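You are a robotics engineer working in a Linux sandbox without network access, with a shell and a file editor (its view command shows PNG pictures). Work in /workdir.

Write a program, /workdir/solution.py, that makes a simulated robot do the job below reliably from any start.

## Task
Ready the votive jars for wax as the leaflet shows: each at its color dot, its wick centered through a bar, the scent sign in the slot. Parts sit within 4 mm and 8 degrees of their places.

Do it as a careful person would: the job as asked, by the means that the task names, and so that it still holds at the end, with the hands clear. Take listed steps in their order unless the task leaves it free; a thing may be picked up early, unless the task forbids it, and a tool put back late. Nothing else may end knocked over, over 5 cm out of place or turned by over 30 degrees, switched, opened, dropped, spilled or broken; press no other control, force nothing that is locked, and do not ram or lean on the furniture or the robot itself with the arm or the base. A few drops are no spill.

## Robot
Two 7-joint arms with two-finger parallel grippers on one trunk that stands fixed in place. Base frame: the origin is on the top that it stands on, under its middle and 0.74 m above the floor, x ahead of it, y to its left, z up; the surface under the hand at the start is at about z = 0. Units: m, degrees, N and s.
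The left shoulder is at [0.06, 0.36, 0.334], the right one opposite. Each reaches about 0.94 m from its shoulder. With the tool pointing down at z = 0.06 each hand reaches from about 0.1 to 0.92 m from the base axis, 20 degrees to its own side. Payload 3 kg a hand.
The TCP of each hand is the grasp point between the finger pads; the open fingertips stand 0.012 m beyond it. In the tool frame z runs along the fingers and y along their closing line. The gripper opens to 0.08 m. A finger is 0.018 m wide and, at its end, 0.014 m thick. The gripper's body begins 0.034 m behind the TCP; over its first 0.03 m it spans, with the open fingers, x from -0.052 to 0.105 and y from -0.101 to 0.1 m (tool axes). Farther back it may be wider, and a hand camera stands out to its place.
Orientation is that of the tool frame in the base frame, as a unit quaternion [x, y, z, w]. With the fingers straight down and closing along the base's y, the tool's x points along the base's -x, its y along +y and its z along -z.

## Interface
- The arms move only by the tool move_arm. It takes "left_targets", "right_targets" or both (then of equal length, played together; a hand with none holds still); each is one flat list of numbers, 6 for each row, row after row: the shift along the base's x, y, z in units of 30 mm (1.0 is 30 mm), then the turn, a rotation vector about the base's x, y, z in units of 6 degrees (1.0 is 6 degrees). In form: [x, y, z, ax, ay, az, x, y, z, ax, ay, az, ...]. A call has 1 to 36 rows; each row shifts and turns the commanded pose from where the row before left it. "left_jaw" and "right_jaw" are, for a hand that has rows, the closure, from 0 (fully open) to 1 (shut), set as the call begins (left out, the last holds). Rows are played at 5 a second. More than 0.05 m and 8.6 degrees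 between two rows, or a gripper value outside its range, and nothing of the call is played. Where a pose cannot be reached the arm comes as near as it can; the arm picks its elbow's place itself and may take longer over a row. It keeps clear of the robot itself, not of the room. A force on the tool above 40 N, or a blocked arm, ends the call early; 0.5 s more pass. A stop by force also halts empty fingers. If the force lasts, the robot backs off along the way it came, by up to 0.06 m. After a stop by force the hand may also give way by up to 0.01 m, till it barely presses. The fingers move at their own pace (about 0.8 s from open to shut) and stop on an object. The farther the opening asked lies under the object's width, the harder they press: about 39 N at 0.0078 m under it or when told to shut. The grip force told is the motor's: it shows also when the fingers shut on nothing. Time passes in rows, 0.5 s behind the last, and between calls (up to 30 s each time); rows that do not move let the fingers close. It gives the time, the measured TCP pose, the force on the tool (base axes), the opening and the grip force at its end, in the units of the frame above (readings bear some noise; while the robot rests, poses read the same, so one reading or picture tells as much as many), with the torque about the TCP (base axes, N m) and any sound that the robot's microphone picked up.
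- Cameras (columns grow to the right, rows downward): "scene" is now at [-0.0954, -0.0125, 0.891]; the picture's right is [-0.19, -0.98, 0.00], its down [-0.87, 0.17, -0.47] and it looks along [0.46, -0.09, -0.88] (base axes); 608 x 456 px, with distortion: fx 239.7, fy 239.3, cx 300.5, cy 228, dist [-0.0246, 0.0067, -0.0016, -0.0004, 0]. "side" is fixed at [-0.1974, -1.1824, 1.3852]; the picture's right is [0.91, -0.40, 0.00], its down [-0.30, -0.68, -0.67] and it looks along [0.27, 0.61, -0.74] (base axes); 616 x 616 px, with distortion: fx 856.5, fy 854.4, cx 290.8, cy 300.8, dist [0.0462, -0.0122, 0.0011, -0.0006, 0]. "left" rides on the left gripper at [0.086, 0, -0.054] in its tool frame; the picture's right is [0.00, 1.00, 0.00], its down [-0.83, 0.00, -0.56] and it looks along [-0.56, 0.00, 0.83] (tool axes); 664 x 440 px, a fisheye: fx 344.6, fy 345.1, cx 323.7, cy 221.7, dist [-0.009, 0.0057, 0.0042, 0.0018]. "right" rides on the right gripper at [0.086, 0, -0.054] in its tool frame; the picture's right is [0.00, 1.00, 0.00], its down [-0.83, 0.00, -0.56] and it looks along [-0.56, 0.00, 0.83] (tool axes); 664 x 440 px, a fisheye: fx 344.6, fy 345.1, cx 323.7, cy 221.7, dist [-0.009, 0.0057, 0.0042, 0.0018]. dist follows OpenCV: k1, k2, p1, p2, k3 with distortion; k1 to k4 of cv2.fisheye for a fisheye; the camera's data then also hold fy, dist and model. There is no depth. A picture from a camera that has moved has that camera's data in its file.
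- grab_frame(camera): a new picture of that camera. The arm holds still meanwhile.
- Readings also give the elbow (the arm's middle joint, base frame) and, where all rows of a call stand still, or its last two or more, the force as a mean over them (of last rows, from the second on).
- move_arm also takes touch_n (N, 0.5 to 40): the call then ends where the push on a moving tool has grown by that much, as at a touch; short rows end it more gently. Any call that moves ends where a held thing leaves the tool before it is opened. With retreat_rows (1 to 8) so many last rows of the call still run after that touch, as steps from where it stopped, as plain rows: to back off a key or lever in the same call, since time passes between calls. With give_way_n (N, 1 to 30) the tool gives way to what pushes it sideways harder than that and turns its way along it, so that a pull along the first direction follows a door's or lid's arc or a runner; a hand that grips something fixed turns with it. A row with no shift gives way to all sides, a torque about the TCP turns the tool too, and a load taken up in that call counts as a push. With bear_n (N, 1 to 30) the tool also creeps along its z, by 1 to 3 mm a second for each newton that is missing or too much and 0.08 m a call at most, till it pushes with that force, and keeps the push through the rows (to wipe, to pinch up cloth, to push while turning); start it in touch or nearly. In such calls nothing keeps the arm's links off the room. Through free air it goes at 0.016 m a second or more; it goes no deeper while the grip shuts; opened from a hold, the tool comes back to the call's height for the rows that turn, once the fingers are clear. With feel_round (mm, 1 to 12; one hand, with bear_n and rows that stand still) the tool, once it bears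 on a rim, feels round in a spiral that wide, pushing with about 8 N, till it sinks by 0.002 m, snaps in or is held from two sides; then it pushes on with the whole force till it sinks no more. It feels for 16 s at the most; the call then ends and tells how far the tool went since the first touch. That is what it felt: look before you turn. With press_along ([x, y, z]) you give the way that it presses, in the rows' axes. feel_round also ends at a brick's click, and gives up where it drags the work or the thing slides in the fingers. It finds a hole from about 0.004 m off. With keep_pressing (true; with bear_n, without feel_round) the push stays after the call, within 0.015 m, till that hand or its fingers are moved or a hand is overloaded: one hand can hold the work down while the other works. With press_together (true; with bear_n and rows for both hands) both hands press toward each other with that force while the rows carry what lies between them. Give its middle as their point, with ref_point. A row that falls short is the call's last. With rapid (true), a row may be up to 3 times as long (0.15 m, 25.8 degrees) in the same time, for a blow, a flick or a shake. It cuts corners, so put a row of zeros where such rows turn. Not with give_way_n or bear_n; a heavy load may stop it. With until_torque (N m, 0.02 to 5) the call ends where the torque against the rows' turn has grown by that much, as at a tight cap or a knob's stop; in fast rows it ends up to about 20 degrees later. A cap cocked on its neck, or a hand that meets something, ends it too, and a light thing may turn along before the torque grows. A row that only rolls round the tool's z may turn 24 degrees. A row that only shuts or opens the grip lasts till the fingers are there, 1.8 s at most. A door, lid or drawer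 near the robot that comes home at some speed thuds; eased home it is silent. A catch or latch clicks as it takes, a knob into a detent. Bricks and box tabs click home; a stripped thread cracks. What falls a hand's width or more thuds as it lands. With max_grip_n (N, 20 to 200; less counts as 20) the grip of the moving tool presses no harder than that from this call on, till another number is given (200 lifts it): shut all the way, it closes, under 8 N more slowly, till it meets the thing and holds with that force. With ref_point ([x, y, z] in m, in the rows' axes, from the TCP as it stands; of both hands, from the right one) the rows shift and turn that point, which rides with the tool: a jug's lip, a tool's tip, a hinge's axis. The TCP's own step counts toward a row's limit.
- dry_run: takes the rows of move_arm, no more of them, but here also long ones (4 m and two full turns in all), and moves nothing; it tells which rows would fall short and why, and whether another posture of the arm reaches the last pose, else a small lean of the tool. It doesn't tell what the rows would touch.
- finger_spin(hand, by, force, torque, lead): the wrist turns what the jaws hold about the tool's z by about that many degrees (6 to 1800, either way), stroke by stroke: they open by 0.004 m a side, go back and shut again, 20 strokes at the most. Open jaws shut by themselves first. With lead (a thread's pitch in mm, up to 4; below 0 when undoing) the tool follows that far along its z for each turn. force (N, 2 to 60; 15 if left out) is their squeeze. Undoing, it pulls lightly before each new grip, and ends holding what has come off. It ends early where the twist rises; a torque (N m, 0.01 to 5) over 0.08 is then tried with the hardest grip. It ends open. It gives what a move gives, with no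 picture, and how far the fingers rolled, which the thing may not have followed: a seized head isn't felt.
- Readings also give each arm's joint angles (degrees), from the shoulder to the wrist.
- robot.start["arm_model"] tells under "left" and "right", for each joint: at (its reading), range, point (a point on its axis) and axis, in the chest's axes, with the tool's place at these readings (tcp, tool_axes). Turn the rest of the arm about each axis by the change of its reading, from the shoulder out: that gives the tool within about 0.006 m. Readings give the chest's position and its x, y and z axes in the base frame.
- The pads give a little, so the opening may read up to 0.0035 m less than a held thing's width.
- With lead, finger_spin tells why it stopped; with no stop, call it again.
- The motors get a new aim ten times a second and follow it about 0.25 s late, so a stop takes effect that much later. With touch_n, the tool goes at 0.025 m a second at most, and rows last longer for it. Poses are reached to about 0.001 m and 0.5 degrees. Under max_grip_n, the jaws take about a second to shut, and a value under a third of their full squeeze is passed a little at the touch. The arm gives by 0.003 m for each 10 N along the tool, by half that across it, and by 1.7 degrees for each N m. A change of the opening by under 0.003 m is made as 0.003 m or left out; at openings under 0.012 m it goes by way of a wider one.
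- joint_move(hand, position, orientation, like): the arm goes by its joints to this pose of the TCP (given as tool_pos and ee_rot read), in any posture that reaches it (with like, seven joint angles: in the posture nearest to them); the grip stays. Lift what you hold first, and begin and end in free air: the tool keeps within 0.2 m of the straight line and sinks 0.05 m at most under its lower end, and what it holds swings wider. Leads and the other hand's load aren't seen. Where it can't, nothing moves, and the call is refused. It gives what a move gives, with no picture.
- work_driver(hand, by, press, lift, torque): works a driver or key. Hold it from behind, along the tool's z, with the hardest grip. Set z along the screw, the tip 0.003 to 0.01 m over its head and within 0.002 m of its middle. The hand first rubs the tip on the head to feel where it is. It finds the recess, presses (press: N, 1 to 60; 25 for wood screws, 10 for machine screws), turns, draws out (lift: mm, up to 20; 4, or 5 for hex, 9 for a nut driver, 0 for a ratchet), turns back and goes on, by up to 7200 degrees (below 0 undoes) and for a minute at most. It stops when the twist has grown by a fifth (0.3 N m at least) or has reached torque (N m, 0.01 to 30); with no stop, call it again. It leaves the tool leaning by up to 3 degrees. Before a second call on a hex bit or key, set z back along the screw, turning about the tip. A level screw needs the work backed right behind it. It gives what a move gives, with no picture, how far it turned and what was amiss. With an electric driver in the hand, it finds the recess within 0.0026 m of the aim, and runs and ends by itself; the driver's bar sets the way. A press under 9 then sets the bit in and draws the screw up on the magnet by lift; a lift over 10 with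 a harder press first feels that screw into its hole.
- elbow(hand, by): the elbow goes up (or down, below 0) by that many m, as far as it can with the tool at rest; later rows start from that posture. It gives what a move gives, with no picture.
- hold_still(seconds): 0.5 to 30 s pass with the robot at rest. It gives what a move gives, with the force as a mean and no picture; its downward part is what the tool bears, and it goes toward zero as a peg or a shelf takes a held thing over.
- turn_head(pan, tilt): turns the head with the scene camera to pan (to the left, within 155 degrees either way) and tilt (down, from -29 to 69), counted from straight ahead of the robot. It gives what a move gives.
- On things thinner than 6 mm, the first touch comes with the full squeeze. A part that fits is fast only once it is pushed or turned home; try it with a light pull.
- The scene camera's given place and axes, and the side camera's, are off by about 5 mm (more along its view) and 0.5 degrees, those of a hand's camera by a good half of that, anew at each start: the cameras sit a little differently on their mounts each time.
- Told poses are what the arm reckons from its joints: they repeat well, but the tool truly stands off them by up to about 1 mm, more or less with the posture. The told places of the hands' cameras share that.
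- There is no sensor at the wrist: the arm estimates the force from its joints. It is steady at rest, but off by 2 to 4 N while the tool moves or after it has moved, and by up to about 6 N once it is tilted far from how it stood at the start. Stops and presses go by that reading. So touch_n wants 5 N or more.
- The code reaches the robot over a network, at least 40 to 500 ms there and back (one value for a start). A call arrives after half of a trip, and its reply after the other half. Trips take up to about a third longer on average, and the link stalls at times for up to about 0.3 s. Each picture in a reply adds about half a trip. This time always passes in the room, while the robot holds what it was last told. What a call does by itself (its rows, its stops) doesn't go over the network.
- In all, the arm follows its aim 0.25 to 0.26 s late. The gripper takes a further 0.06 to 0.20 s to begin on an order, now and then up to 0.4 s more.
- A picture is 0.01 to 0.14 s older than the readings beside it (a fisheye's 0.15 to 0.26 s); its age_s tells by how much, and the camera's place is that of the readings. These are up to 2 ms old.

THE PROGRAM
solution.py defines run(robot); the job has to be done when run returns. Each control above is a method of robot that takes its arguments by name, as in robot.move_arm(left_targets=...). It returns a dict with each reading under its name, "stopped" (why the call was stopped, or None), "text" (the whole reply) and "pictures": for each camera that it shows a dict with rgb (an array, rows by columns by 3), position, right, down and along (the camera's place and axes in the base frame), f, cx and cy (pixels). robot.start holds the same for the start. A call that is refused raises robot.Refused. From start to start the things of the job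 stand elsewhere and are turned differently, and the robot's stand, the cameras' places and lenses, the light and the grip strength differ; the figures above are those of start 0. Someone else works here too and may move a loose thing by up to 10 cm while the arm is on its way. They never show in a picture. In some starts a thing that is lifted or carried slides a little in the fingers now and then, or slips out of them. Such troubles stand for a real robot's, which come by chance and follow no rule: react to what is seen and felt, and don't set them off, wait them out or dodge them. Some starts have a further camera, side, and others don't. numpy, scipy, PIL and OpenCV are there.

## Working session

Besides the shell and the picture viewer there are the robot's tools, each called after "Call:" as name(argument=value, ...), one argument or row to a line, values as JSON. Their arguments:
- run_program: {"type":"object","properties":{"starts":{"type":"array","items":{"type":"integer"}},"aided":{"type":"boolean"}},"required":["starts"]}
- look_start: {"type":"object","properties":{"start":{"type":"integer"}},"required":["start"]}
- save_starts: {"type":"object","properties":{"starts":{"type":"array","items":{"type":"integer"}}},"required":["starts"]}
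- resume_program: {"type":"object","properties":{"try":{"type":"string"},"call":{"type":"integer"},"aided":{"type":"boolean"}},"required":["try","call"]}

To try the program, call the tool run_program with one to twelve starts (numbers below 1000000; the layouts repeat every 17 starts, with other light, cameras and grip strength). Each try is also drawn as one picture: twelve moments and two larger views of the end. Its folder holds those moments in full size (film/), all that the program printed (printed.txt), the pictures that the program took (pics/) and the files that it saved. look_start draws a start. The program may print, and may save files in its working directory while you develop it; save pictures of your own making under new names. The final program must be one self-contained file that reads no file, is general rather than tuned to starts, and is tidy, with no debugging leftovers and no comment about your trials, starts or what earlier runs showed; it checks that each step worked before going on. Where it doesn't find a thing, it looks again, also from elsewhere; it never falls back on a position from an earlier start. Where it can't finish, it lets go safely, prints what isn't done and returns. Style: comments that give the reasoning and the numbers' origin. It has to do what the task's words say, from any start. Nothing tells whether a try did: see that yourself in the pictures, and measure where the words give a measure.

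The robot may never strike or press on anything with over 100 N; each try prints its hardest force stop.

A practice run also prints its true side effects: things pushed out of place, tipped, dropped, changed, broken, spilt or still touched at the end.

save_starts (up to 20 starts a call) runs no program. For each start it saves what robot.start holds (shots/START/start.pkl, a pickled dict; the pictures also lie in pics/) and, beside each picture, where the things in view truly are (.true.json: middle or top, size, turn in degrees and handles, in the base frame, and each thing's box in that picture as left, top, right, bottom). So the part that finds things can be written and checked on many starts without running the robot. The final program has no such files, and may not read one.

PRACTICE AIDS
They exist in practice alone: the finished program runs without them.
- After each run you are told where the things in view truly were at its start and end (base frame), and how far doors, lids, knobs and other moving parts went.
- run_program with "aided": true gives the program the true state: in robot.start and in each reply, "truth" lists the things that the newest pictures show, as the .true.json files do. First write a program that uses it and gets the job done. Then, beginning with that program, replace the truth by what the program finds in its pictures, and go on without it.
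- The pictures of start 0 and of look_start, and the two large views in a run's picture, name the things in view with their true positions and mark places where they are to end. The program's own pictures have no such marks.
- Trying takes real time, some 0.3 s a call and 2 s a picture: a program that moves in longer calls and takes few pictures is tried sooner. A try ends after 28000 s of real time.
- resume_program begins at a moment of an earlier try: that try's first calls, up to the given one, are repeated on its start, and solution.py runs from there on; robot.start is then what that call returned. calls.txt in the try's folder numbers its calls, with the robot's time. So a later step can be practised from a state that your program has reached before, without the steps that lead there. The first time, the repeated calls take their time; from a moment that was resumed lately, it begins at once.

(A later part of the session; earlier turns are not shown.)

```bash
cd /workdir; wc -l src/*.py dev/*.py; cat src/10_geometry.py src/20_robot_shape.py src/30_shapes.py
```

```text
   170 src/10_geometry.py
   143 src/20_robot_shape.py
   221 src/30_shapes.py
   399 src/40_vision.py
   255 src/50_arm.py
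   248 src/60_bench.py
   237 src/70_handling.py
   147 src/80_job.py
    22 dev/c1.py
    34 dev/e1.py
    29 dev/e2.py
    65 dev/e3.py
    47 dev/e4.py
    45 dev/e5.py
    10 dev/e6.py
    19 dev/e7.py
     5 dev/logm.py
    13 dev/mont.py
    33 dev/off.py
    27 dev/p1.py
    15 dev/p2.py
    13 dev/p3.py
    34 dev/s1.py
    31 dev/s2.py
    25 dev/s3.py
    21 dev/spy.py
     7 dev/t1.py
    41 dev/t2.py
    47 dev/t3.py
    18 dev/t4.py
    14 dev/t5.py
    24 dev/t6.py
    12 dev/t7.py
    13 dev/t8.py
    52 dev/vis0.py
    43 dev/xlib.py
  2579 total
import collections
import contextlib
import functools
import itertools
import math

import cv2
import numpy as np
from scipy.sparse.csgraph import dijkstra
from scipy.spatial.transform import Rotation


# ----------------------------------------------------------------------------
# Poses and solids. A pose is a 4 x 4 matrix; lengths are in m, angles in degrees.
# ----------------------------------------------------------------------------

def pose_of(position=(0, 0, 0), axes=np.eye(3)):
    pose = np.eye(4)
    pose[:3, :3], pose[:3, 3] = axes, position
    return pose


def shift(x=0.0, y=0.0, z=0.0):
    return pose_of((x, y, z))


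def turn(axis, degrees):
    return pose_of(axes=Rotation.from_euler(axis, degrees, degrees=True).as_matrix())


def nudge(step):
    """The pose for a shift (first three numbers) and a rotation vector in radians."""
    return pose_of(step[:3], cv2.Rodrigues(np.array(step[3:6], float))[0])


def inverse(pose):
    return np.linalg.inv(pose)


def apply(pose, points):
    """Points through one pose, or through each of a stack of poses."""
    points = np.asarray(points, float)
    if pose.ndim == 2:
        return points @ pose[:3, :3].T + pose[:3, 3]
    return points @ pose[:, :3, :3].transpose(0, 2, 1) + pose[:, None, :3, 3]


def norm(vectors):
    return np.linalg.norm(vectors, axis=-1)


def unit(vectors):
    return vectors / (norm(vectors)[..., None] + 1e-12)


def wrap(degrees, period=360):
    return (degrees + period / 2) % period - period / 2


def heading(vector):
    return math.degrees(math.atan2(vector[1], vector[0]))


def angle_between(a, b):
    return math.degrees(math.acos(np.clip(unit(a) @ unit(b), -1, 1)))


def apart(a, b):
    """Distance and angle between two poses."""
    cosine = (np.trace(a[:3, :3].T @ b[:3, :3]) - 1) / 2
    return norm(a[:3, 3] - b[:3, 3]), math.degrees(math.acos(np.clip(cosine, -1, 1)))


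def ring(count):
    """Unit vectors round the z axis."""
    angles = np.arange(count) * 2 * np.pi / count
    return np.stack([np.cos(angles), np.sin(angles), 0 * angles], 1)


class Solid:
    """A box, or with is_round a cylinder along z, grown all round by pad."""

    def __init__(self, pose, half, is_round=False, pad=0.0, samples=None):
        self.pose, self.half = pose, np.array(half, float)
        self.is_round, self.pad = is_round, pad
        self.radius = norm(self.half[1:] if is_round else self.half) + pad
        self.samples = self._edge_samples() if samples is None else samples

    def _edge_samples(self):
        # Convex bodies first meet with an edge or a corner, so edge points stand
        # for the whole. Walls and table need none: the hand's own edges meet them.
        if self.half.max() > 0.5:
            return np.zeros((0, 3))
        ticks = [np.linspace(-h, h, 1 + math.ceil(2 * h / 0.008)) for h in self.half]
        if self.is_round:
            rim = ring(max(1, round(2 * np.pi * self.half[0] / 0.008))) * self.half
            return np.vstack([rim + (0, 0, z) for z in (-self.half[2], self.half[2])]
                             + [[(0, 0, z) for z in ticks[2]]])
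        grid = np.stack(np.meshgrid(*ticks), -1).reshape(-1, 3)
        return grid[(np.abs(grid) >= self.half - 1e-9).sum(1) >= 2]

    def at(self, pose, pad=0.0):
        return Solid(pose @ self.pose, self.half, self.is_round, self.pad + pad, self.samples)

    def local_distance(self, points):
        if self.is_round:
            over = np.stack([np.hypot(points[..., 0], points[..., 1]) - self.half[0],
                             np.abs(points[..., 2]) - self.half[2]], -1)
        else:
            over = np.abs(points) - self.half
        return norm(np.maximum(over, 0)) + np.minimum(over.max(-1), 0) - self.pad

    def distance(self, points):
        """Signed distance of points from the surface."""
        return self.local_distance((points - self.pose[:3, 3]) @ self.pose[:3, :3])

    def blocks(self, eye, points):
        """Whether the solid lies on the line from the eye to each point."""
        start = (eye - self.pose[:3, 3]) @ self.pose[:3, :3]
        rays = (points - eye) @ self.pose[:3, :3] + 1e-12
        half = np.maximum(self.half + self.pad, 0)
        crossings = np.stack([(-half - start) / rays, (half - start) / rays])
        enter, leave = crossings.min(0).max(1), crossings.max(0).min(1)
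        if self.is_round:
            square = (rays[:, :2] ** 2).sum(1)
            nearest = -rays[:, :2] @ start[:2] / square
            chord = nearest ** 2 - (start[:2] @ start[:2] - half[0] ** 2) / square
            root = np.sqrt(np.maximum(chord, 0))
            enter, leave = np.maximum(enter, nearest - root), np.minimum(leave, nearest + root)
        return np.maximum(enter, 0) < np.minimum(leave, 1)


def box(xs, ys, zs, pad=0.0):
    low, high = np.sort([xs, ys, zs], axis=1).T
    return Solid(shift(*(low + high) / 2), (high - low) / 2, pad=pad)


def cylinder(radius, zs, pad=0.0):
    return Solid(shift(z=sum(zs) / 2), (radius, radius, abs(zs[1] - zs[0]) / 2), True, pad)


def capsule(start, end, radius):
    start, end = np.array(start, float), np.array(end, float)
    along = unit(end - start)
    across = unit(np.cross(along, np.eye(3)[np.argmin(np.abs(along))]))
    axes = np.stack([across, np.cross(along, across), along], 1)
    return Solid(pose_of((start + end) / 2, axes), (0, 0, norm(end - start) / 2), True, radius)


def placed(solids, pose, pad=0.0):
    return [solid.at(pose, pad) for solid in solids]


def clearance(poses, carried, obstacles, enough):
    """For each pose, the gap (told up to enough) between carried solids and obstacles."""
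    gaps = np.full(len(poses), enough)
    for solid in carried:
        frames = poses @ solid.pose
        for obstacle in obstacles:
            near = np.flatnonzero(obstacle.distance(frames[:, :3, 3]) - solid.radius < gaps)
            near = near[gaps[near] > -0.01]
            if not len(near):
                continue
            relative = inverse(obstacle.pose) @ frames[near]
            gap = obstacle.local_distance(apply(relative, solid.samples)).min(1) - solid.pad
            if len(obstacle.samples):
                theirs = (obstacle.samples - relative[:, None, :3, 3]) @ relative[:, :3, :3]
                gap = np.minimum(gap, solid.local_distance(theirs).min(1) - obstacle.pad)
            gaps[near] = np.minimum(gaps[near], gap)
    return gaps


# ----------------------------------------------------------------------------
# The robot's shape and reach
# ----------------------------------------------------------------------------

HANDS = ("left", "right")
FULL_OPENING = 0.08
FINGERTIP = 0.012                       # beyond the TCP
TOOL_DOWN = np.diag([-1.0, 1.0, -1.0])  # fingers down, closing along the base's y
# The hand camera's nominal mount: it looks 34 degrees off the fingers' direction.
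CAMERA_MOUNT = shift(0.086, 0, -0.054) @ turn("y", -34.2) @ turn("z", 90)

# Outlines within the given envelope of the gripper, as one hand's camera shows the other.
HAND_BODY = [
    box((-0.020, 0.020), (-0.094, 0.094), (-0.042, -0.034)),
    box((-0.025, 0.025), (-0.102, 0.102), (-0.062, -0.040)),
    box((-0.032, 0.032), (-0.102, 0.102), (-0.105, -0.060)),
    box((-0.053, -0.020), (-0.018, 0.018), (-0.090, -0.039)),   # block on its back
    box((0.070, 0.110), (-0.015, 0.015), (-0.088, -0.043)),     # camera
    box((0.030, 0.080), (-0.010, 0.010), (-0.100, -0.062)),     # camera bracket
    capsule((0, 0, -0.135), (0, 0, -0.240), 0.052),             # last link
]
FINGER = [box((-0.009, 0.009), (0, 0.014), (-0.006, FINGERTIP)),
          box((-0.010, 0.010), (0.002, 0.020), (-0.016, -0.006)),
          box((-0.0105, 0.0105), (0.006, 0.027), (-0.034, -0.016))]
# The head's post: its foot, the plate on that, and the pole that leans back.
HEAD_POST = [cylinder(0.05, (0, 0.09)), box((-0.10, 0.08), (-0.028, 0.028), (0.085, 0.115)),
             capsule((-0.01, 0, 0.1), (-0.165, 0, 0.85), 0.028)]


def fingers(opening):
    return [solid.at(turn("z", side) @ shift(y=opening / 2))
            for solid in FINGER for side in (0, 180)]


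def tool_poses(states):
    """Poses from rows of (x, y, z, yaw, pitch, roll).

    All angles zero is fingers down with the camera toward the robot. Pitch turns
    about the closing line; above zero it lifts the camera over the fingertips.
    """
    states = np.atleast_2d(states)
    poses = np.tile(np.eye(4), (len(states), 1, 1))
    angles = states[:, 3:] * (1, 1, -1)
    poses[:, :3, :3] = Rotation.from_euler("ZYX", angles, degrees=True).as_matrix() @ TOOL_DOWN
    poses[:, :3, 3] = states[:, :3]
    return poses


def states_of(poses):
    poses = poses.reshape(-1, 4, 4)
    angles = Rotation.from_matrix(poses[:, :3, :3] @ TOOL_DOWN).as_euler("ZYX", degrees=True)
    return np.hstack([poses[:, :3, 3], angles * (1, 1, -1)])


class ArmModel:
    """Where an arm's links are: as its joints read, or for a planned pose of the tool."""

    # From the joints' places in arm_model: shoulder to elbow, elbow to wrist, and
    # the last joint's offset from the wrist, beside and along the tool.
    UPPER, FORE, BESIDE, ALONG = 0.3266, 0.3928, 0.088, 0.207
    # The elbow's range leaves 0.213 to 0.719 m between shoulder and wrist.
    SPAN = (0.232, 0.695)

    def __init__(self, model, chest):
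        self.model, self.chest = model, np.array(chest)
        self.shoulder = self.chest + model["point"][1]
        # The last joint's range, as a turn of the tool against the arm's plane.
        sense = -np.array(model["axis"][6]) @ np.array(model["tool_axes"][2])
        low, high = np.sort(np.sign(sense) * np.array(model["range"][6]))
        self.twist_range = max(low + 12, -170), min(high - 12, 170)
        foot = shift(*self.shoulder[:2])
        self.pedestal = placed([cylinder(0.074, (0, 0.06)), cylinder(0.062, (0.06, 0.30)),
                                box((-0.155, 0.01), (-0.095, 0.095), (0, 0.10))], foot)
        # The shoulder turns with the arm; its x points the way that the arm reaches.
        self.shoulder_solids = [capsule((0, -0.065, 0), (0, 0.065, 0), 0.066),
                                capsule((0, -0.035, -0.07), (0, 0.035, -0.07), 0.062)]

    def links(self, angles):
        """Solids round the moving links at these joint readings, and the tool's pose."""
        pose, points, axes = shift(*self.chest), [], []
        for angle, at, point, axis in zip(angles, self.model["at"], self.model["point"],
                                          self.model["axis"]):
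            points.append(apply(pose, point))
            axes.append(pose[:3, :3] @ axis)
            spin = nudge(np.r_[0, 0, 0, np.radians(angle - at) * np.array(axis)])
            pose = pose @ shift(*point) @ spin @ shift(*-np.array(point))
        solids = [capsule(points[i] - 0.065 * axes[i], points[i] + 0.065 * axes[i], 0.064)
                  for i in (1, 3, 5)]
        solids += [capsule(points[1], points[2], 0.068), capsule(points[2], points[3], 0.068),
                   capsule(points[3], points[5], 0.075),
                   capsule(points[1] - (0, 0, 0.07), points[1], 0.09)]
        tool = pose @ pose_of(self.model["tcp"], np.array(self.model["tool_axes"]).T)
        return solids + placed(HAND_BODY + fingers(0.04), tool)

    def posture(self, poses):
        """The elbow-up posture that the arm prefers, for each of a stack of tool poses."""
        along = poses[:, :3, 2]
        joint = poses[:, :3, 3] - self.ALONG * along - self.shoulder
        fore = unit(joint * (1, 1, 0)) + (0, 0, -0.6)
        for _ in range(12):
            # The wrist's offset lies in the plane of the forearm and the tool.
            beside = unit(fore - along * (fore * along).sum(1, keepdims=True))
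            wrist = joint - self.BESIDE * beside
            span = norm(wrist)
            outward = unit(wrist * (1, 1, 0))
            cosine = (self.UPPER ** 2 + span ** 2 - self.FORE ** 2) / (2 * self.UPPER * span)
            rise = np.arcsin(wrist[:, 2] / span) + np.arccos(np.clip(cosine, -1, 1))
            elbow = self.UPPER * (outward * np.cos(rise)[:, None]
                                  + np.outer(np.sin(rise), (0, 0, 1)))
            # The forearm's own axis passes 12 degrees above the line from the elbow.
            slope = np.arctan2((wrist - elbow)[:, 2], ((wrist - elbow) * outward).sum(1)) - 0.212
            fore = outward * np.cos(slope)[:, None] + np.outer(np.sin(slope), (0, 0, 1))
        sideways = np.cross((0, 0, 1), outward)
        hinge = np.cross(beside, along)
        bend = np.degrees(np.arccos(np.clip((fore * along).sum(1), -1, 1)))
        roll = np.degrees(np.arccos(np.clip((hinge * sideways).sum(1), -1, 1)))
        twist = np.degrees(np.arctan2((beside * poses[:, :3, 1]).sum(1) * -1,
                                      (beside * poses[:, :3, 0]).sum(1) * -1))
        # Ease: 0 at a limit, 1 well inside all of them. A straight wrist is singular.
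        ease = np.minimum.reduce([
            (span - self.SPAN[0]) / 0.05, (self.SPAN[1] - span) / 0.05, (bend - 18) / 15,
            (135 - bend) / 20, (115 - roll) / 35, (norm(wrist[:, :2]) - 0.12) / 0.06,
            (twist - self.twist_range[0]) / 25, (self.twist_range[1] - twist) / 25])
        balls = [(wrist + side * hinge, 0.056) for side in (-0.06, 0, 0.06)]
        balls += [(wrist + (elbow - wrist) * share, 0.07) for share in (0.25, 0.5, 0.75)]
        balls += [(elbow + side * sideways, 0.066) for side in (-0.065, 0.065)]
        return dict(ease=np.minimum(ease, 1), twist=twist, outward=outward, sideways=sideways,
                    centres=np.stack([c for c, _ in balls], 1) + self.shoulder,
                    radii=np.array([r for _, r in balls]))

    def room(self, poses, obstacles, enough):
        """The ease of each pose, and the arm's gap from obstacles and its own pedestal."""
        posture = self.posture(poses)
        gaps = np.full(len(poses), enough)
        for obstacle in obstacles + self.pedestal:
            gaps = np.minimum(gaps, (obstacle.distance(posture["centres"])
                                     - posture["radii"]).min(1))
        frames = np.tile(shift(*self.shoulder), (len(poses), 1, 1))
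        frames[:, :3, 0], frames[:, :3, 1] = posture["outward"], posture["sideways"]
        own = clearance(inverse(frames) @ poses, HAND_BODY, self.shoulder_solids, enough)
        return posture["ease"], np.minimum(gaps, own)


# ----------------------------------------------------------------------------
# The things' shapes, measured from close pictures. Each has its origin under its middle.
# ----------------------------------------------------------------------------

COLOURS = ("amber", "green", "blue")
TRAY_TOP, RECESS_FLOOR, RECESS_SPACING = 0.022, 0.010, 0.100
DOT_X, SLOT_X, SLOT_FLOOR = -0.0413, 0.0583, 0.008     # from the recesses, away from the robot
JAR_RADIUS, JAR_HEIGHT, JAR_FLOOR = 0.027, 0.062, 0.008
WICK_HEIGHT, WICK_RADIUS, TAB_RADIUS = 0.090, 0.0016, 0.010
BAR_LENGTH, BAR_WIDTH, BAR_HEIGHT, BAR_NOTCH = 0.084, 0.018, 0.014, 0.004
SIGN_LENGTH, SIGN_THICKNESS, SIGN_HEIGHT, SIGN_IN_BLOCK = 0.080, 0.0045, 0.060, 0.008
UP = np.array([0.0, 0.0, 1.0])

# An outline is a stack of edge points, each with these six rows. An edge shows where just
# one of its two faces looks at the camera. The thing's colour is expected at INSET inside it.
POINT, TANGENT, FACE, OTHER_FACE, OUTWARD, INSET = range(6)


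def rectangle(xs, ys):
    return np.array([(xs[i], ys[j], 0) for i, j in ((0, 0), (1, 0), (1, 1), (0, 1))], float)


def border(corners, spacing):
    """Points along a counterclockwise polygon, with its direction and outward normal."""
    for start, end in zip(corners, np.roll(corners, -1, 0)):
        count, along = math.ceil(norm(end - start) / spacing), unit(end - start)
        for share in (np.arange(count) + 0.5) / count:
            yield start + share * (end - start), along, np.cross(along, UP)


def prism(corners, zs, spacing, inset):
    edges = [(point + z * UP, along, side, cap, side + cap, inset * UP)
             for point, along, side in border(corners, spacing)
             for z, cap in zip(zs, (-UP, UP))]
    sides = np.cross(unit(np.roll(corners, -1, 0) - corners), UP)
    count = int((zs[1] - zs[0]) / spacing)
    edges += [(corner + (zs[0] + (zs[1] - zs[0]) * (i + 0.5) / count) * UP, UP, before, after,
               before + after, inset * UP)
              for corner, before, after in zip(corners, np.roll(sides, 1, 0), sides)
              for i in range(count)]
    return np.array(edges)


def mark(corners, z, spacing, inset):
    """The border of a hole or a print in a face that looks up."""
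    return np.array([(point + z * UP, along, UP, 0 * UP, -side, inset * UP)
                     for point, along, side in border(corners, spacing)])


def moved(outline, pose):
    result = outline.copy()
    result[:, :INSET] = outline[:, :INSET] @ pose[:3, :3].T
    result[:, POINT] += pose[:3, 3]
    return result


# A way of lying on the table: the pose, the turn after which it looks the same (0: any),
# how many regrips it is from the usual way, and a point that then shows the thing's colour.
Rest = collections.namedtuple("Rest", "pose period steps spot", defaults=[0, None])
# A way of holding: the tool's pose in the thing's frame, the width held, and a cost.
Grip = collections.namedtuple("Grip", "pose width cost")
PAD = np.array([(x, 0, z) for x in np.linspace(-0.008, 0.008, 17)
                for z in np.linspace(-0.005, 0.011, 17)])


class Shape:
    """What room a kind of thing takes, what it looks like, and how it lies and is held.

    It is sought at patches of spot_colour that are at most spot_size across. Turned about
    its z by any multiple of symmetry (degrees), it is the same thing.
    """

    def __init__(self, name, colour, solids, outline, rests=(), spot_size=0.0, symmetry=360,
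                 spot_colour=None):
        self.name, self.colour, self.solids = name, colour, solids
        self.outline = np.concatenate(outline)
        self.middle = solids[0].pose[:3, 3]
        self.rests = [rest._replace(spot=apply(rest.pose, rest.spot or self.middle))
                      for rest in rests]
        self.spot_size, self.spot_colour = spot_size, spot_colour or colour
        self.is_round = symmetry < 90
        self.spins = np.array([turn("z", angle) for angle in range(0, 360, symmetry)])
        self.grips = []

    def add_grips(self, frame, width, cost, backs, step=15):
        """Grips that close along the frame's y, coming from all round it.

        The TCP stays back from the frame's origin by one of backs. A grip costs the more,
        the less the pads cover and the more it leans from the thing's upright.
        """
        grips = []
        for angle, back in itertools.product(range(step - 180, 181, step), backs):
            pose = frame @ turn("y", angle) @ pose_of(axes=TOOL_DOWN) @ shift(z=-back)
            pad = apply(pose, PAD)
            cover = np.mean(np.min([solid.distance(pad) for solid in self.solids], 0) < 0)
            if cover and clearance(pose[None], HAND_BODY, self.solids, 0.01)[0] > 0.004:
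                grips.append((pose, cover, cost + (min(abs(angle), 90) / 60) ** 2))
        most = max(cover for _, cover, _ in grips)
        self.grips += [Grip(pose, width, price + 0.6 * (1 - cover / most))
                       for pose, cover, price in grips if cover > 0.22 * most]

    def nearest(self, pose, reference):
        """Of the poses that are the same thing, the one turned least from the reference."""
        relative = pose[:3, :3].T @ reference[:3, :3]
        angle = heading((relative[0, 0] + relative[1, 1], relative[1, 0] - relative[0, 1]))
        step = 360 / len(self.spins)
        return pose @ turn("z", angle if self.is_round else step * round(angle / step))

    def error(self, pose, goal):
        """Distance of the middle and angle between two poses of it."""
        return (norm(apply(pose, self.middle) - apply(goal, self.middle)),
                apart(pose, self.nearest(goal, pose))[1])

    def rest_of(self, pose):
        return min(self.rests, key=lambda rest: rest.steps * 1e-3 + (
            abs(pose[2, 2] - rest.pose[2, 2]) if self.is_round else
            norm(np.abs(pose[2, :2]) - np.abs(rest.pose[2, :2])) + abs(pose[2, 2] - rest.pose[2, 2])))


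def jar_shape(colour):
    # The glass looks grey toward its outline, so its colour is sought well inside.
    # Its rim is a lighter ring, whose two borders are edges without a change of colour.
    outline = [prism(ring(36) * JAR_RADIUS, (0, JAR_HEIGHT), 0.008, 0.008),
               mark(ring(36) * JAR_RADIUS, JAR_HEIGHT, 1, 0),
               mark(ring(36) * 0.024, JAR_HEIGHT, 1, 0)]
    rests = [Rest(np.eye(4), 0), Rest(shift(z=JAR_RADIUS) @ turn("y", 90), 360, 1),
             Rest(shift(z=JAR_HEIGHT) @ turn("y", 180), 0, 2)]
    jar = Shape(f"{colour} jar", colour, [cylinder(JAR_RADIUS, (0, JAR_HEIGHT))], outline,
                rests, 0.075, 15)
    jar.add_grips(shift(z=JAR_HEIGHT - 0.012), 2 * JAR_RADIUS, 0, [0])
    jar.add_grips(shift(z=0.012), 2 * JAR_RADIUS, 0.5, [0])
    return jar


def wick_shape():
    outline = [prism(ring(10) * WICK_RADIUS, (0.004, WICK_HEIGHT), 0.007, WICK_RADIUS),
               prism(ring(20) * TAB_RADIUS, (0, 0.001), 1, 0.003)]
    # Lying, it rests on its tab's rim and its tip.
    lean = math.degrees(math.asin((TAB_RADIUS - WICK_RADIUS) / WICK_HEIGHT))
    rests = [Rest(np.eye(4), 0, 0, (0, 0, 0)),
             Rest(shift(z=TAB_RADIUS) @ turn("y", 90 + lean), 360, 1)]
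    solids = [cylinder(WICK_RADIUS, (0, WICK_HEIGHT)), cylinder(TAB_RADIUS, (0, 0.001))]
    wick = Shape("wick", "pale", solids, outline, rests, 0.03, 15)
    wick.add_grips(shift(z=WICK_HEIGHT - 0.009), 2 * WICK_RADIUS, 0, [0])
    # About its middle a lying wick is high enough off the table for the fingers' corners.
    wick.add_grips(shift(z=0.048), 2 * WICK_RADIUS, 1, [0.009, 0.0105, 0.012], step=10)
    return wick


def bar_shape():
    half, foot, notch = BAR_LENGTH / 2, 0.030, 0.0275
    profile = np.array([(-half, 0), (-foot, 0), (-notch, BAR_NOTCH), (notch, BAR_NOTCH),
                        (foot, 0), (half, 0), (half, BAR_HEIGHT), (-half, BAR_HEIGHT)])
    body = prism(np.pad(profile, ((0, 0), (0, 1))), (-BAR_WIDTH / 2, BAR_WIDTH / 2), 0.0045, 0.004)
    # The hole is 5 mm wide on top, and sunk to 12 mm underneath.
    outline = [moved(body, turn("x", 90)), mark(ring(12) * 0.0025, BAR_HEIGHT, 1, 0.002),
               moved(mark(ring(16) * 0.006, -BAR_NOTCH, 1, 0.002), turn("x", 180))]
    rests = [Rest(np.eye(4), 180), Rest(shift(z=half) @ turn("y", 90), 360, 1),
             Rest(shift(z=BAR_WIDTH / 2) @ turn("x", 90), 360, 2),
             Rest(shift(z=BAR_HEIGHT) @ turn("x", 180), 180, 2)]
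    ys = (-BAR_WIDTH / 2, BAR_WIDTH / 2)
    solids = [box((-half, half), ys, (BAR_NOTCH, BAR_HEIGHT))]
    solids += [box((side * foot, side * half), ys, (0, BAR_NOTCH)) for side in (-1, 1)]
    bar = Shape("bar", "tan", solids, outline, rests, 0.045, 180)
    for x in (0, -0.014, 0.014, -0.026, 0.026, -0.036, 0.036):
        bar.add_grips(shift(x, 0, 0.009), BAR_WIDTH, 15 * abs(x), [0.004, 0.0095, 0.0125])
    for x, side in itertools.product((-0.034, 0.034), (-90, 90)):
        bar.add_grips(shift(x, 0, BAR_HEIGHT / 2) @ turn("x", side), BAR_HEIGHT, 1, [0.003, 0.008])
    return bar


def plain_box(name, colour, size, spacing, inset, rest, spot_size, symmetry=180):
    xs, ys, zs = (-size[0] / 2, size[0] / 2), (-size[1] / 2, size[1] / 2), (0, size[2])
    return Shape(name, colour, [box(xs, ys, zs)], [prism(rectangle(xs, ys), zs, spacing, inset)],
                 [rest], spot_size, symmetry)


def sign_shape():
    """Its print is on the face toward -y."""
    flat = Rest(shift(z=SIGN_THICKNESS / 2) @ turn("x", -90), 180, 2)
    sign = plain_box("sign", "dark", (SIGN_LENGTH, SIGN_THICKNESS, SIGN_HEIGHT), 0.004, 0.002,
                     flat, 0.08, 360)
    for x, side in itertools.product((0, -0.022, 0.022, -0.031, 0.031), (0, 180)):
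        sign.add_grips(shift(x, 0, SIGN_HEIGHT) @ turn("z", side), SIGN_THICKNESS, 10 * abs(x),
                       [-0.003, 0.001, 0.004])
    return sign


def tray_shape():
    xs, ys = (-0.0522, 0.0747), (-0.150, 0.150)
    body = prism(rectangle(xs, ys), (0, TRAY_TOP), 0.008, 0.004)
    # The foot's edge lies in the tray's own shadow; only the top's edges are sharp.
    outline = [body[body[:, OTHER_FACE, 2] > 0.5],
               mark(rectangle((SLOT_X - 0.00315, SLOT_X + 0.00315), (-0.041, 0.041)),
                    TRAY_TOP, 0.005, 0.003)]
    outline += [mark(ring(16) * 0.007 + (DOT_X, i * RECESS_SPACING, 0), TRAY_TOP, 1, 0.002)
                for i in (-1, 0, 1)]
    lugs = box((-0.011, 0.011), (-0.169, 0.169), (0, 0.005))
    return Shape("tray", "cream", [box(xs, ys, (0, TRAY_TOP)), lugs], outline,
                 [Rest(np.eye(4), 360, 0, (DOT_X, 0, TRAY_TOP))], 0.02, spot_colour="dot")


def leaflet_shape():
    """A board that leans back at 60 degrees from its origin, on a foot and a prop."""
    lean, xs, ys = turn("y", -60.2), (0, 0.305), (-0.21, 0.21)
    board = prism(rectangle(xs, ys), (-0.004, 0), 0.015, 0.004)
    solids = [box(xs, ys, (-0.05, 0)).at(lean), box((0.002, 0.195), ys, (0, 0.006)),
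              box((0.1, 0.195), ys, (0, 0.17))]
    return Shape("leaflet", "cream", solids, [moved(board[board[:, OTHER_FACE, 2] > 0.5], lean)])


JARS = {colour: jar_shape(colour) for colour in COLOURS}
WICK, BAR, SIGN = wick_shape(), bar_shape(), sign_shape()
TRAY, LEAFLET = tray_shape(), leaflet_shape()
BLOCK = plain_box("sign block", "tan", (0.094, 0.032, 0.026), 0.005, 0.004,
                  Rest(np.eye(4), 180), 0.06)
WAX_BOX = plain_box("wax box", "tan", (0.16, 0.10, 0.14), 0.012, 0.006, Rest(np.eye(4), 180), 0.2)
TIN = Shape("oil tin", "olive", [cylinder(0.035, (0, 0.11))],
            [prism(ring(24) * 0.035, (0, 0.11), 0.01, 0.006)], [Rest(np.eye(4), 0)], 0.1)
```

```bash
cd /workdir; cat src/40_vision.py
```

```text
# ----------------------------------------------------------------------------
# Seeing. A thing is first sought by its colour, then its outline is fitted to edges.
# ----------------------------------------------------------------------------

def camera_pose(picture):
    left, _, right = np.linalg.svd(np.array([picture[k] for k in ("right", "down", "along")]).T)
    return pose_of(picture["position"], left @ right)


def ramp(values, low, high):
    return np.clip((values - low) / (high - low), 0, 1)


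def colour_maps(image):
    """How much each pixel looks like each material, in a picture where the tray is white.

    Hues are shares of the brightness, so shade changes little. Measured (red, yellow):
    table (0.10, 0.05), bars (0.07, 0.09), amber (0.20, 0.18), green (-0.26, 0.19),
    blue (-0.10, -0.28); the table has a third of the tray's brightness.
    """
    total = image.sum(2) + 0.05
    red, yellow = (image[..., 0] - image[..., 1]) / total, (image[..., 1] - image[..., 2]) / total
    warm, bright = red + yellow, total / 3
    maps = {"amber": ramp(warm, 0.22, 0.30) * ramp(yellow, 0.09, 0.13) * ramp(red, 0.11, 0.15),
            "green": ramp(-red, 0.04, 0.10) * ramp(yellow, 0.0, 0.05) * ramp(-warm, -0.14, -0.08),
            "blue": ramp(-yellow, 0.05, 0.13) * ramp(-warm, 0.10, 0.18),
            "tan": (ramp(yellow - 0.6 * red, 0.012, 0.04) * ramp(red, 0.02, 0.045)
                    * ramp(-red, -0.17, -0.13) * ramp(bright, 0.2, 0.35)),
            "cream": ramp(-np.hypot(red, yellow), -0.10, -0.06) * ramp(bright, 0.48, 0.62),
            "dark": (ramp(-np.hypot(red + 0.015, yellow + 0.025), -0.09, -0.05)
                     * ramp(-bright, -0.46, -0.36)),
            "olive": ramp(-red, 0.01, 0.04) * ramp(yellow, 0.11, 0.16) * ramp(warm, 0.03, 0.08)}
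    # A thin wick is told from the table's sheen by being lighter than what lies round it.
    around = cv2.medianBlur(np.clip(image[..., 2] * 160, 0, 255).astype(np.uint8), 61) / 160
    maps["pale"] = (ramp(-np.hypot(red, yellow), -0.14, -0.09)
                    * ramp(image[..., 2] - np.minimum(around, 0.45), 0.08, 0.2))
    maps["dot"] = np.maximum.reduce([maps[colour] for colour in COLOURS])
    return {name: values.astype(np.float32) for name, values in maps.items()}


def sample(image, pixels):
    flat = np.asarray(pixels, np.float32).reshape(-1, 2)
    rows = np.pad(flat, ((0, -len(flat) % 256 or 256), (0, 0))).reshape(-1, 256, 2)
    values = cv2.remap(image, rows, None, cv2.INTER_LINEAR, borderMode=cv2.BORDER_REPLICATE)
    return values.reshape(-1, *image.shape[2:])[:len(flat)].reshape(pixels.shape[:-1]
                                                                    + image.shape[2:])


def silhouette(outline, eyes):
    """Which edge points show from which eye, and their outward directions across the view."""
    rays = outline[:, POINT] - eyes[:, None]
    facing = [(rays * outline[:, face]).sum(2) < 0 for face in (FACE, OTHER_FACE)]
    eye, edge = np.nonzero(facing[0] != facing[1])
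    outward = unit(np.cross(outline[edge, TANGENT], rays[eye, edge]))
    return eye, edge, outward * np.sign((outward * outline[edge, OUTWARD]).sum(1))[:, None]


class Camera:
    """What is learnt about a hand's camera during the job."""

    def __init__(self):
        self.mount_error = np.eye(4)    # from the told pose to the true one
        self.white = None               # the tray's colour in its pictures


class View:
    """One fisheye picture, with the robot's solids as they stood when it was taken."""

    def __init__(self, picture, camera, screens):
        self.picture, self.camera, self.screens = picture, camera, screens
        self.told = camera_pose(picture)
        self.focal = np.array([picture["f"], picture["fy"]])
        self.centre = np.array([picture["cx"], picture["cy"]])
        self.size = np.array(picture["rgb"].shape[1::-1])
        # The lens as a table from the angle off the axis to the radius in the picture.
        self.angles = np.linspace(0, 1.4, 700)
        self.radii = self.angles * np.polyval([*picture["dist"][::-1], 1], self.angles ** 2)
        self.grid = np.stack(np.meshgrid(*[np.arange(0, n, 4) for n in self.size]), -1)
        self.free = ~self.covered(screens)
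        rgb = picture["rgb"].astype(np.float32)
        if camera.white is None:
            camera.white = self._tray_colour(rgb)
        self.image = cv2.GaussianBlur(rgb / camera.white, (0, 0), 0.7)
        self.maps = colour_maps(self.image)

    def _tray_colour(self, rgb):
        """Tray and leaflet are the lightest things on the table."""
        points = self.on_level(self.grid, 0)
        colours = rgb[::4, ::4][self.free & within_table(points) & (np.abs(points[..., 1]) < 0.45)]
        lightness = colours.min(1)
        return np.median(colours[lightness > 0.9 * np.percentile(lightness, 96)], 0)

    @property
    def pose(self):
        return self.told @ self.camera.mount_error

    def to_pixels(self, local):
        side = np.hypot(local[..., 0], local[..., 1]) + 1e-12
        radius = np.interp(np.arctan2(side, local[..., 2]), self.angles, self.radii)
        return self.centre + self.focal * local[..., :2] * (radius / side)[..., None]

    def to_rays(self, pixels):
        offsets = (pixels - self.centre) / self.focal
        angle = np.interp(norm(offsets), self.radii, self.angles)[..., None]
        return np.concatenate([unit(offsets) * np.sin(angle), np.cos(angle)], -1)

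    def project(self, points):
        return self.to_pixels(apply(inverse(self.pose), points))

    def on_level(self, pixels, z):
        pose = self.pose
        rays = self.to_rays(pixels) @ pose[:3, :3].T
        return pose[:3, 3] + rays * ((z - pose[2, 3]) / np.minimum(rays[..., 2:], -1e-3))

    def inside(self, pixels, margin=4):
        # The picture's corners lie outside the lens's circle.
        return (((pixels > margin) & (pixels < self.size - 1 - margin)).all(-1)
                & (norm((pixels - self.centre) / self.focal) < 1.08))

    def hidden(self, points, solids):
        eye, result = self.pose[:3, 3], np.zeros(len(points), bool)
        centres = np.reshape([solid.pose[:3, 3] for solid in solids], (-1, 3)) - eye
        aside = norm(centres) ** 2 - (unit(points - eye) @ centres.T).max(0, initial=0) ** 2
        for solid, square in zip(solids, aside):
            if square < (solid.radius + abs(solid.pad)) ** 2:
                result |= solid.blocks(eye, points)
        return result

    def covered(self, solids):
        """Every fourth pixel: whether one of the solids stands before the table there."""
        points = self.on_level(self.grid, 0).reshape(-1, 3)
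        return self.hidden(points, solids).reshape(self.grid.shape[:2])

    def find_edges(self, shape, pose, reach, solids):
        """Seeks the picture's edge within reach (pixels) of each visible point of the outline."""
        relative = inverse(self.pose) @ pose
        _, edge, outward = silhouette(shape.outline, inverse(relative)[None, :3, 3])
        outline = shape.outline[edge]
        pixels = self.to_pixels(apply(relative, outline[:, POINT]))
        own = placed(shape.solids, pose, -0.0006)
        seen = self.inside(pixels) & ~self.hidden(apply(pose, outline[:, POINT]),
                                                  self.screens + solids + own)
        outline, outward, pixels = outline[seen], outward[seen], pixels[seen]
        across = unit(self.to_pixels(apply(relative, outline[:, POINT] + 1e-4 * outward)) - pixels)
        offsets = np.arange(-reach - 3, reach + 3.1, 0.5)
        line = pixels[:, None] + offsets[:, None] * across[:, None]
        sideways = across[:, None, ::-1] * (1.2, -1.2)
        profile = sum(sample(self.image, line + i * sideways) for i in (-1, 0, 1)) / 3
        likeness = sample(self.maps[shape.colour], line)
        # Slope and colour step at each offset within reach, and one more on either side.
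        slope = norm(profile[:, 7:-3] - profile[:, 3:-7])
        inner = np.maximum.reduce([likeness[:, i:i - 10] for i in (0, 2, 4)])
        step = (inner - likeness[:, 10:])[:, 1:-1]
        before, here, after = slope[:, :-2], slope[:, 1:-1], slope[:, 2:]
        offsets = offsets[6:-6]
        # The grain of the pictures makes slopes up to about 0.03.
        merit = ((here >= before) & (here > after) & (here > 0.03)) * here / (here + 0.06)
        merit = merit * np.clip(0.5 + step * (outline[:, INSET, 2:] > 0), 0.05, None)
        best = (merit * np.exp(-(offsets / reach) ** 2)).argmax(1)
        pick = np.arange(len(best)), best
        offset = offsets[best] + 0.25 * (before - after)[pick] / np.minimum(
            (before - 2 * here + after)[pick], -1e-9).clip(None, -1e-9)
        found = merit[pick] > 0.05
        rays = self.to_rays(pixels + offset[:, None] * across)
        normals = unit(np.cross(outline[:, TANGENT] @ relative[:3, :3].T, rays))
        inner, outer = [sample(self.maps[shape.colour], self.to_pixels(apply(
            relative, outline[:, POINT] + outward * by))) for by in (-outline[:, INSET, 2:], 0.003)]
        return Edges(outline[found, POINT], normals[found], offset[found], len(outline),
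                     (inner - outer)[outline[:, INSET, 2] > 0])


class Patches:
    """Where a view shows a colour, apart from what the robot and the known solids cover."""

    def __init__(self, view, colour, solids):
        self.view, self.likeness = view, view.maps[colour]
        self.free = (view.free & ~view.covered(placed(solids, np.eye(4), 0.002))).astype(np.float32)
        # The blurred rim of a known thing must not pass for a thin one.
        clear = cv2.resize(self.free, None, fx=4, fy=4)[1:, 1:] > 0.99
        self.unclaimed = self.likeness * np.pad(clear, ((0, 1), (0, 1)))[:view.size[1], :view.size[0]]
        self._grown = {}

    def shows(self, pixels):
        return self.view.inside(pixels) & (sample(self.free, pixels / 4) > 0.9)

    def grown(self, radius):
        if radius not in self._grown:
            disc = cv2.getStructuringElement(cv2.MORPH_ELLIPSE, (2 * radius + 1,) * 2)
            self._grown[radius] = cv2.dilate(self.unclaimed, disc)
        return self._grown[radius]

    def match(self, shape, poses, slack):
        """For each pose, the summed step of colour across the outline, and the points seen.

        With slack, the outline may be off by about that much.
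        """
        outline, view = shape.outline[shape.outline[:, INSET, 2] > 0][::2], self.view
        relative = inverse(view.pose) @ poses
        eyes = -np.einsum("nji,nj->ni", relative[:, :3, :3], relative[:, :3, 3])
        which, edge, outward = silhouette(outline, eyes)
        points = np.einsum("nij,nj->ni", relative[which, :3, :3], outline[edge, POINT])
        points += relative[which, :3, 3]
        outward = np.einsum("nij,nj->ni", relative[which, :3, :3], outward)
        inner = view.to_pixels(points - outward * outline[edge, INSET, 2:])
        outer = view.to_pixels(points + outward * (0.002 + slack))
        grow = round(view.focal[0] * slack / np.median(norm(relative[:, :3, 3])))
        seen = self.shows(outer)
        step = (sample(self.grown(grow), inner) - sample(self.likeness, outer)) * seen
        return np.bincount(which, step, len(poses)), np.bincount(which, seen, len(poses))


# Points of a shape, the planes through the camera in which the picture shows them, how far
# (pixels) from where they were expected, how many were sought, and the steps of colour there.
Edges = collections.namedtuple("Edges", "points normals offsets sought steps")
# A fitted pose, the share of its visible outline that lies on edges, the mean step of
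# colour across it, and how many points of it were visible.
Fit = collections.namedtuple("Fit", "pose sharp colour points")


def within_table(points):
    """The part of the table that the arms can work on."""
    return (points[..., 0] > -0.03) & (points[..., 0] < 0.72) & (np.abs(points[..., 1]) < 0.85)


def fit_outline(shape, pose, views, solids, slack, frame=None, reaches=(5, 3, 2, 2), camera=None):
    """Least squares of the outline against the views' edges.

    slack holds what is expected of the pose's error: three shifts (m) and three turns
    (degrees) in the given frame. With camera, that camera's mount is fitted too.
    """
    frame = shift(*apply(pose, shape.middle)) if frame is None else frame
    # The mount is told to about 4 mm and half a degree.
    spread = np.r_[slack[:3], np.radians(slack[3:]), [0.004] * 3, np.radians([0.5] * 3)]
    count = 12 if camera else 6
    total = np.zeros(12)
    if camera:
        total[6:] = np.r_[camera.mount_error[:3, 3],
                          Rotation.from_matrix(camera.mount_error[:3, :3]).as_rotvec()]
    for reach in reaches:
        found = [view.find_edges(shape, pose, reach, solids) for view in views]
        for _ in range(3):
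            matrix, vector = np.diag(spread ** -2.0), -total / spread ** 2
            for view, edges in zip(views, found):
                local = apply(inverse(view.pose) @ pose, edges.points)
                normals = edges.normals * (view.focal[0] / norm(local))[:, None]
                misses = (normals * local).sum(1)
                to_frame = inverse(frame) @ view.pose
                turned = normals @ to_frame[:3, :3].T
                slopes = np.hstack([turned, np.cross(apply(to_frame, local), turned),
                                    -normals, -np.cross(local, normals)])
                slopes[:, 6:] *= view.camera is camera
                # Neighbouring edge points err together, so each counts as good to a pixel.
                weights = 1 / (1 + (misses / (0.3 * reach)) ** 2)
                matrix += slopes.T @ (slopes * weights[:, None])
                vector -= slopes.T @ (misses * weights)
            step = np.linalg.solve(matrix[:count, :count], vector[:count])
            total[:count] += step
            pose = frame @ nudge(step) @ inverse(frame) @ pose
            if camera:
                camera.mount_error = nudge(total[6:])
    return rate(shape, pose, views, solids)


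def rate(shape, pose, views, solids):
    found = [view.find_edges(shape, pose, 2, solids) for view in views]
    sought = sum(edges.sought for edges in found)
    sharp = sum((np.abs(edges.offsets) < 1.2).sum() for edges in found) / max(sought, 1)
    steps = np.concatenate([edges.steps for edges in found])
    return Fit(pose, sharp, steps.sum() / max(len(steps), 1), sought)


def colour_scores(shape, poses, patches, slack):
    steps, counts = np.hstack([np.sum([each.match(shape, part, slack) for each in patches], 0)
                               for part in np.array_split(poses, 1 + len(poses) // 3000)])
    # A pose that shows little should not win by a few lucky points.
    return steps / (counts + 4 + 4 * len(patches))


def climb(shape, poses, patches, slack, frame=None, crowd=150):
    """The best match in colour near the given poses, by ever closer random trials."""
    random = np.random.default_rng(0)
    for scale in (1, 0.6, 0.35, 0.2, 0.1):
        trials = poses[random.integers(len(poses), size=crowd)]
        steps = random.normal(size=(crowd, 6)) * slack * scale
        nudges = np.tile(np.eye(4), (crowd, 1, 1))
        nudges[:, :3, :3] = Rotation.from_rotvec(steps[:, 3:], degrees=True).as_matrix()
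        nudges[:, :3, 3] = steps[:, :3]
        about = shift(*apply(poses[0], shape.middle)) if frame is None else frame
        trials = np.concatenate([poses, about @ nudges @ inverse(about) @ trials])
        scores = colour_scores(shape, trials, patches, min(0.006, max(slack[:3]) * scale / 2))
        poses = trials[np.argsort(-scores)[:6]]
    return poses[0]


def quality(fit):
    """A thing in plain view gets 1.0 to 1.4, an outline laid at random about 0.5."""
    return fit.sharp + fit.colour / 2


def evidence(fit):
    """Grows with the length of outline explained."""
    return fit.points * (quality(fit) - 0.5)


def is_sure(fit):
    return fit.points >= 15 and quality(fit) > 0.76 and fit.colour > 0


def likeliest(expected, other):
    """The expected fit, unless the other one is clearly better and shows about as much."""
    better = quality(other) > quality(expected) + 0.1 and other.points > 0.6 * expected.points
    return other if better else expected


def follow(shape, pose, views, solids, slack, frame=None):
    """Fits a shape that is expected near a pose."""
    slack = np.array(slack, float)
    patches = [Patches(view, shape.colour, []) for view in views]
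    return likeliest(*(fit_outline(shape, start, views, solids, slack, frame, (8, 5, 3, 2))
                       for start in (pose, climb(shape, pose[None], patches, slack, frame))))


def flat_slack(shape, pose, shift_by, turn_by):
    """The slack of a thing that lies on a level top, whose height the arm tells to 1 mm."""
    stands = shape.is_round and abs(pose[2, 2]) > 0.9
    return np.array([shift_by, shift_by, 0.0007, 0.1, 0.1, 0.01 if stands else turn_by])


def candidates_at_rest(shape, rest, patches, level, area):
    """Poses of a shape in one of its rests, wherever the views show the colour of its spot."""
    spot, places = rest.spot + level * UP, []
    for each in patches:
        view = each.view
        width = 1 + round(view.focal[0] * shape.spot_size / (view.pose[2, 3] - spot[2]))
        small = cv2.morphologyEx(each.unclaimed, cv2.MORPH_TOPHAT, np.ones((width, width)))
        places.append(view.on_level(np.argwhere(small > 0.5)[:, ::-1], spot[2]))
    places, cell = np.vstack(places), max(0.005, shape.spot_size / 10)
    places = np.unique((places[area(places), :2] / cell).round(), axis=0) * cell
    places, votes = np.c_[places, np.full(len(places), spot[2])], 0
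    # Most of the views that show a place have to show the colour there.
    for each in patches:
        pixels = each.view.project(places)
        votes += each.shows(pixels) * (sample(each.grown(4), pixels) - 0.5)
    spun = np.array([turn("z", yaw) @ shift(-spot[0], -spot[1], level) @ rest.pose
                     for yaw in range(0, rest.period or 1, 15)])
    poses = np.repeat(spun[None], (votes > 0).sum(), 0)
    poses[:, :, :2, 3] += places[votes > 0, None, :2]
    return poses.reshape(-1, 4, 4)


def settled(shape, flat, views, solids, slack):
    """The fit of a thing that lies level, or one that leans if that is clearly better."""
    return likeliest(flat, follow(shape, flat.pose, views, solids, [slack / 2] * 3 + [5, 5, 2]))


def best_fit_near(shape, poses, rests, scores, patches, solids):
    """Tries each way of lying among the poses, the usual one first, and each end for end."""
    views, fits = [each.view for each in patches], []
    reach = max(0.004, shape.spot_size / 15)
    for index in range(len(shape.rests)):
        own = np.where(rests == index, scores, -1)
        best = [poses[i] for i in np.argsort(-own)[:12] if own[i] > 0.7 * scores.max()]
        trials = []
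        for pose in best[:1] + [pose for pose in best if apart(pose, best[0])[1] > 60][:1]:
            slack = flat_slack(shape, pose, reach, 8)
            trials.append(fit_outline(shape, climb(shape, pose[None], patches, slack, crowd=60),
                                      views, solids, slack))
        if trials:
            fit = max(trials, key=evidence)
            may_lean = shape.grips and 0.6 < quality(fit) < 1.15
            fits.append(settled(shape, fit, views, solids, reach) if may_lean else fit)
    return functools.reduce(likeliest, fits)


def search(shape, views, solids, count=1, level=0.0, area=within_table):
    """Up to count fits of a shape at rest on a level top, apart from the known solids."""
    spots = [Patches(view, shape.spot_colour, solids) for view in views]
    groups = [candidates_at_rest(shape, rest, spots, level, area) for rest in shape.rests]
    rests = np.repeat(np.arange(len(groups)), [len(group) for group in groups])
    poses, found, scores = np.concatenate(groups), [], None
    for _ in range(count + 3):
        if scores is None and len(poses):
            patches = [Patches(view, shape.colour, solids) for view in views]
            scores = colour_scores(shape, poses, patches, max(0.004, shape.spot_size / 20))
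            poses, rests, scores = (values[scores > 0.2] for values in (poses, rests, scores))
        if not len(poses):
            break
        middles = apply(poses, shape.middle[None])[:, 0]
        away = norm(middles - middles[scores.argmax()])
        near, keep = away < 0.05, away > 0.02
        fit = best_fit_near(shape, poses[near], rests[near], scores[near], patches, solids)
        poses, rests, scores = poses[keep], rests[keep], scores[keep]
        if is_sure(fit):
            # What it covers is spoken for, so the other poses are scored anew.
            found.append(fit)
            solids, scores = solids + placed(shape.solids, fit.pose), None
    return sorted(found, key=evidence, reverse=True)[:count]
```

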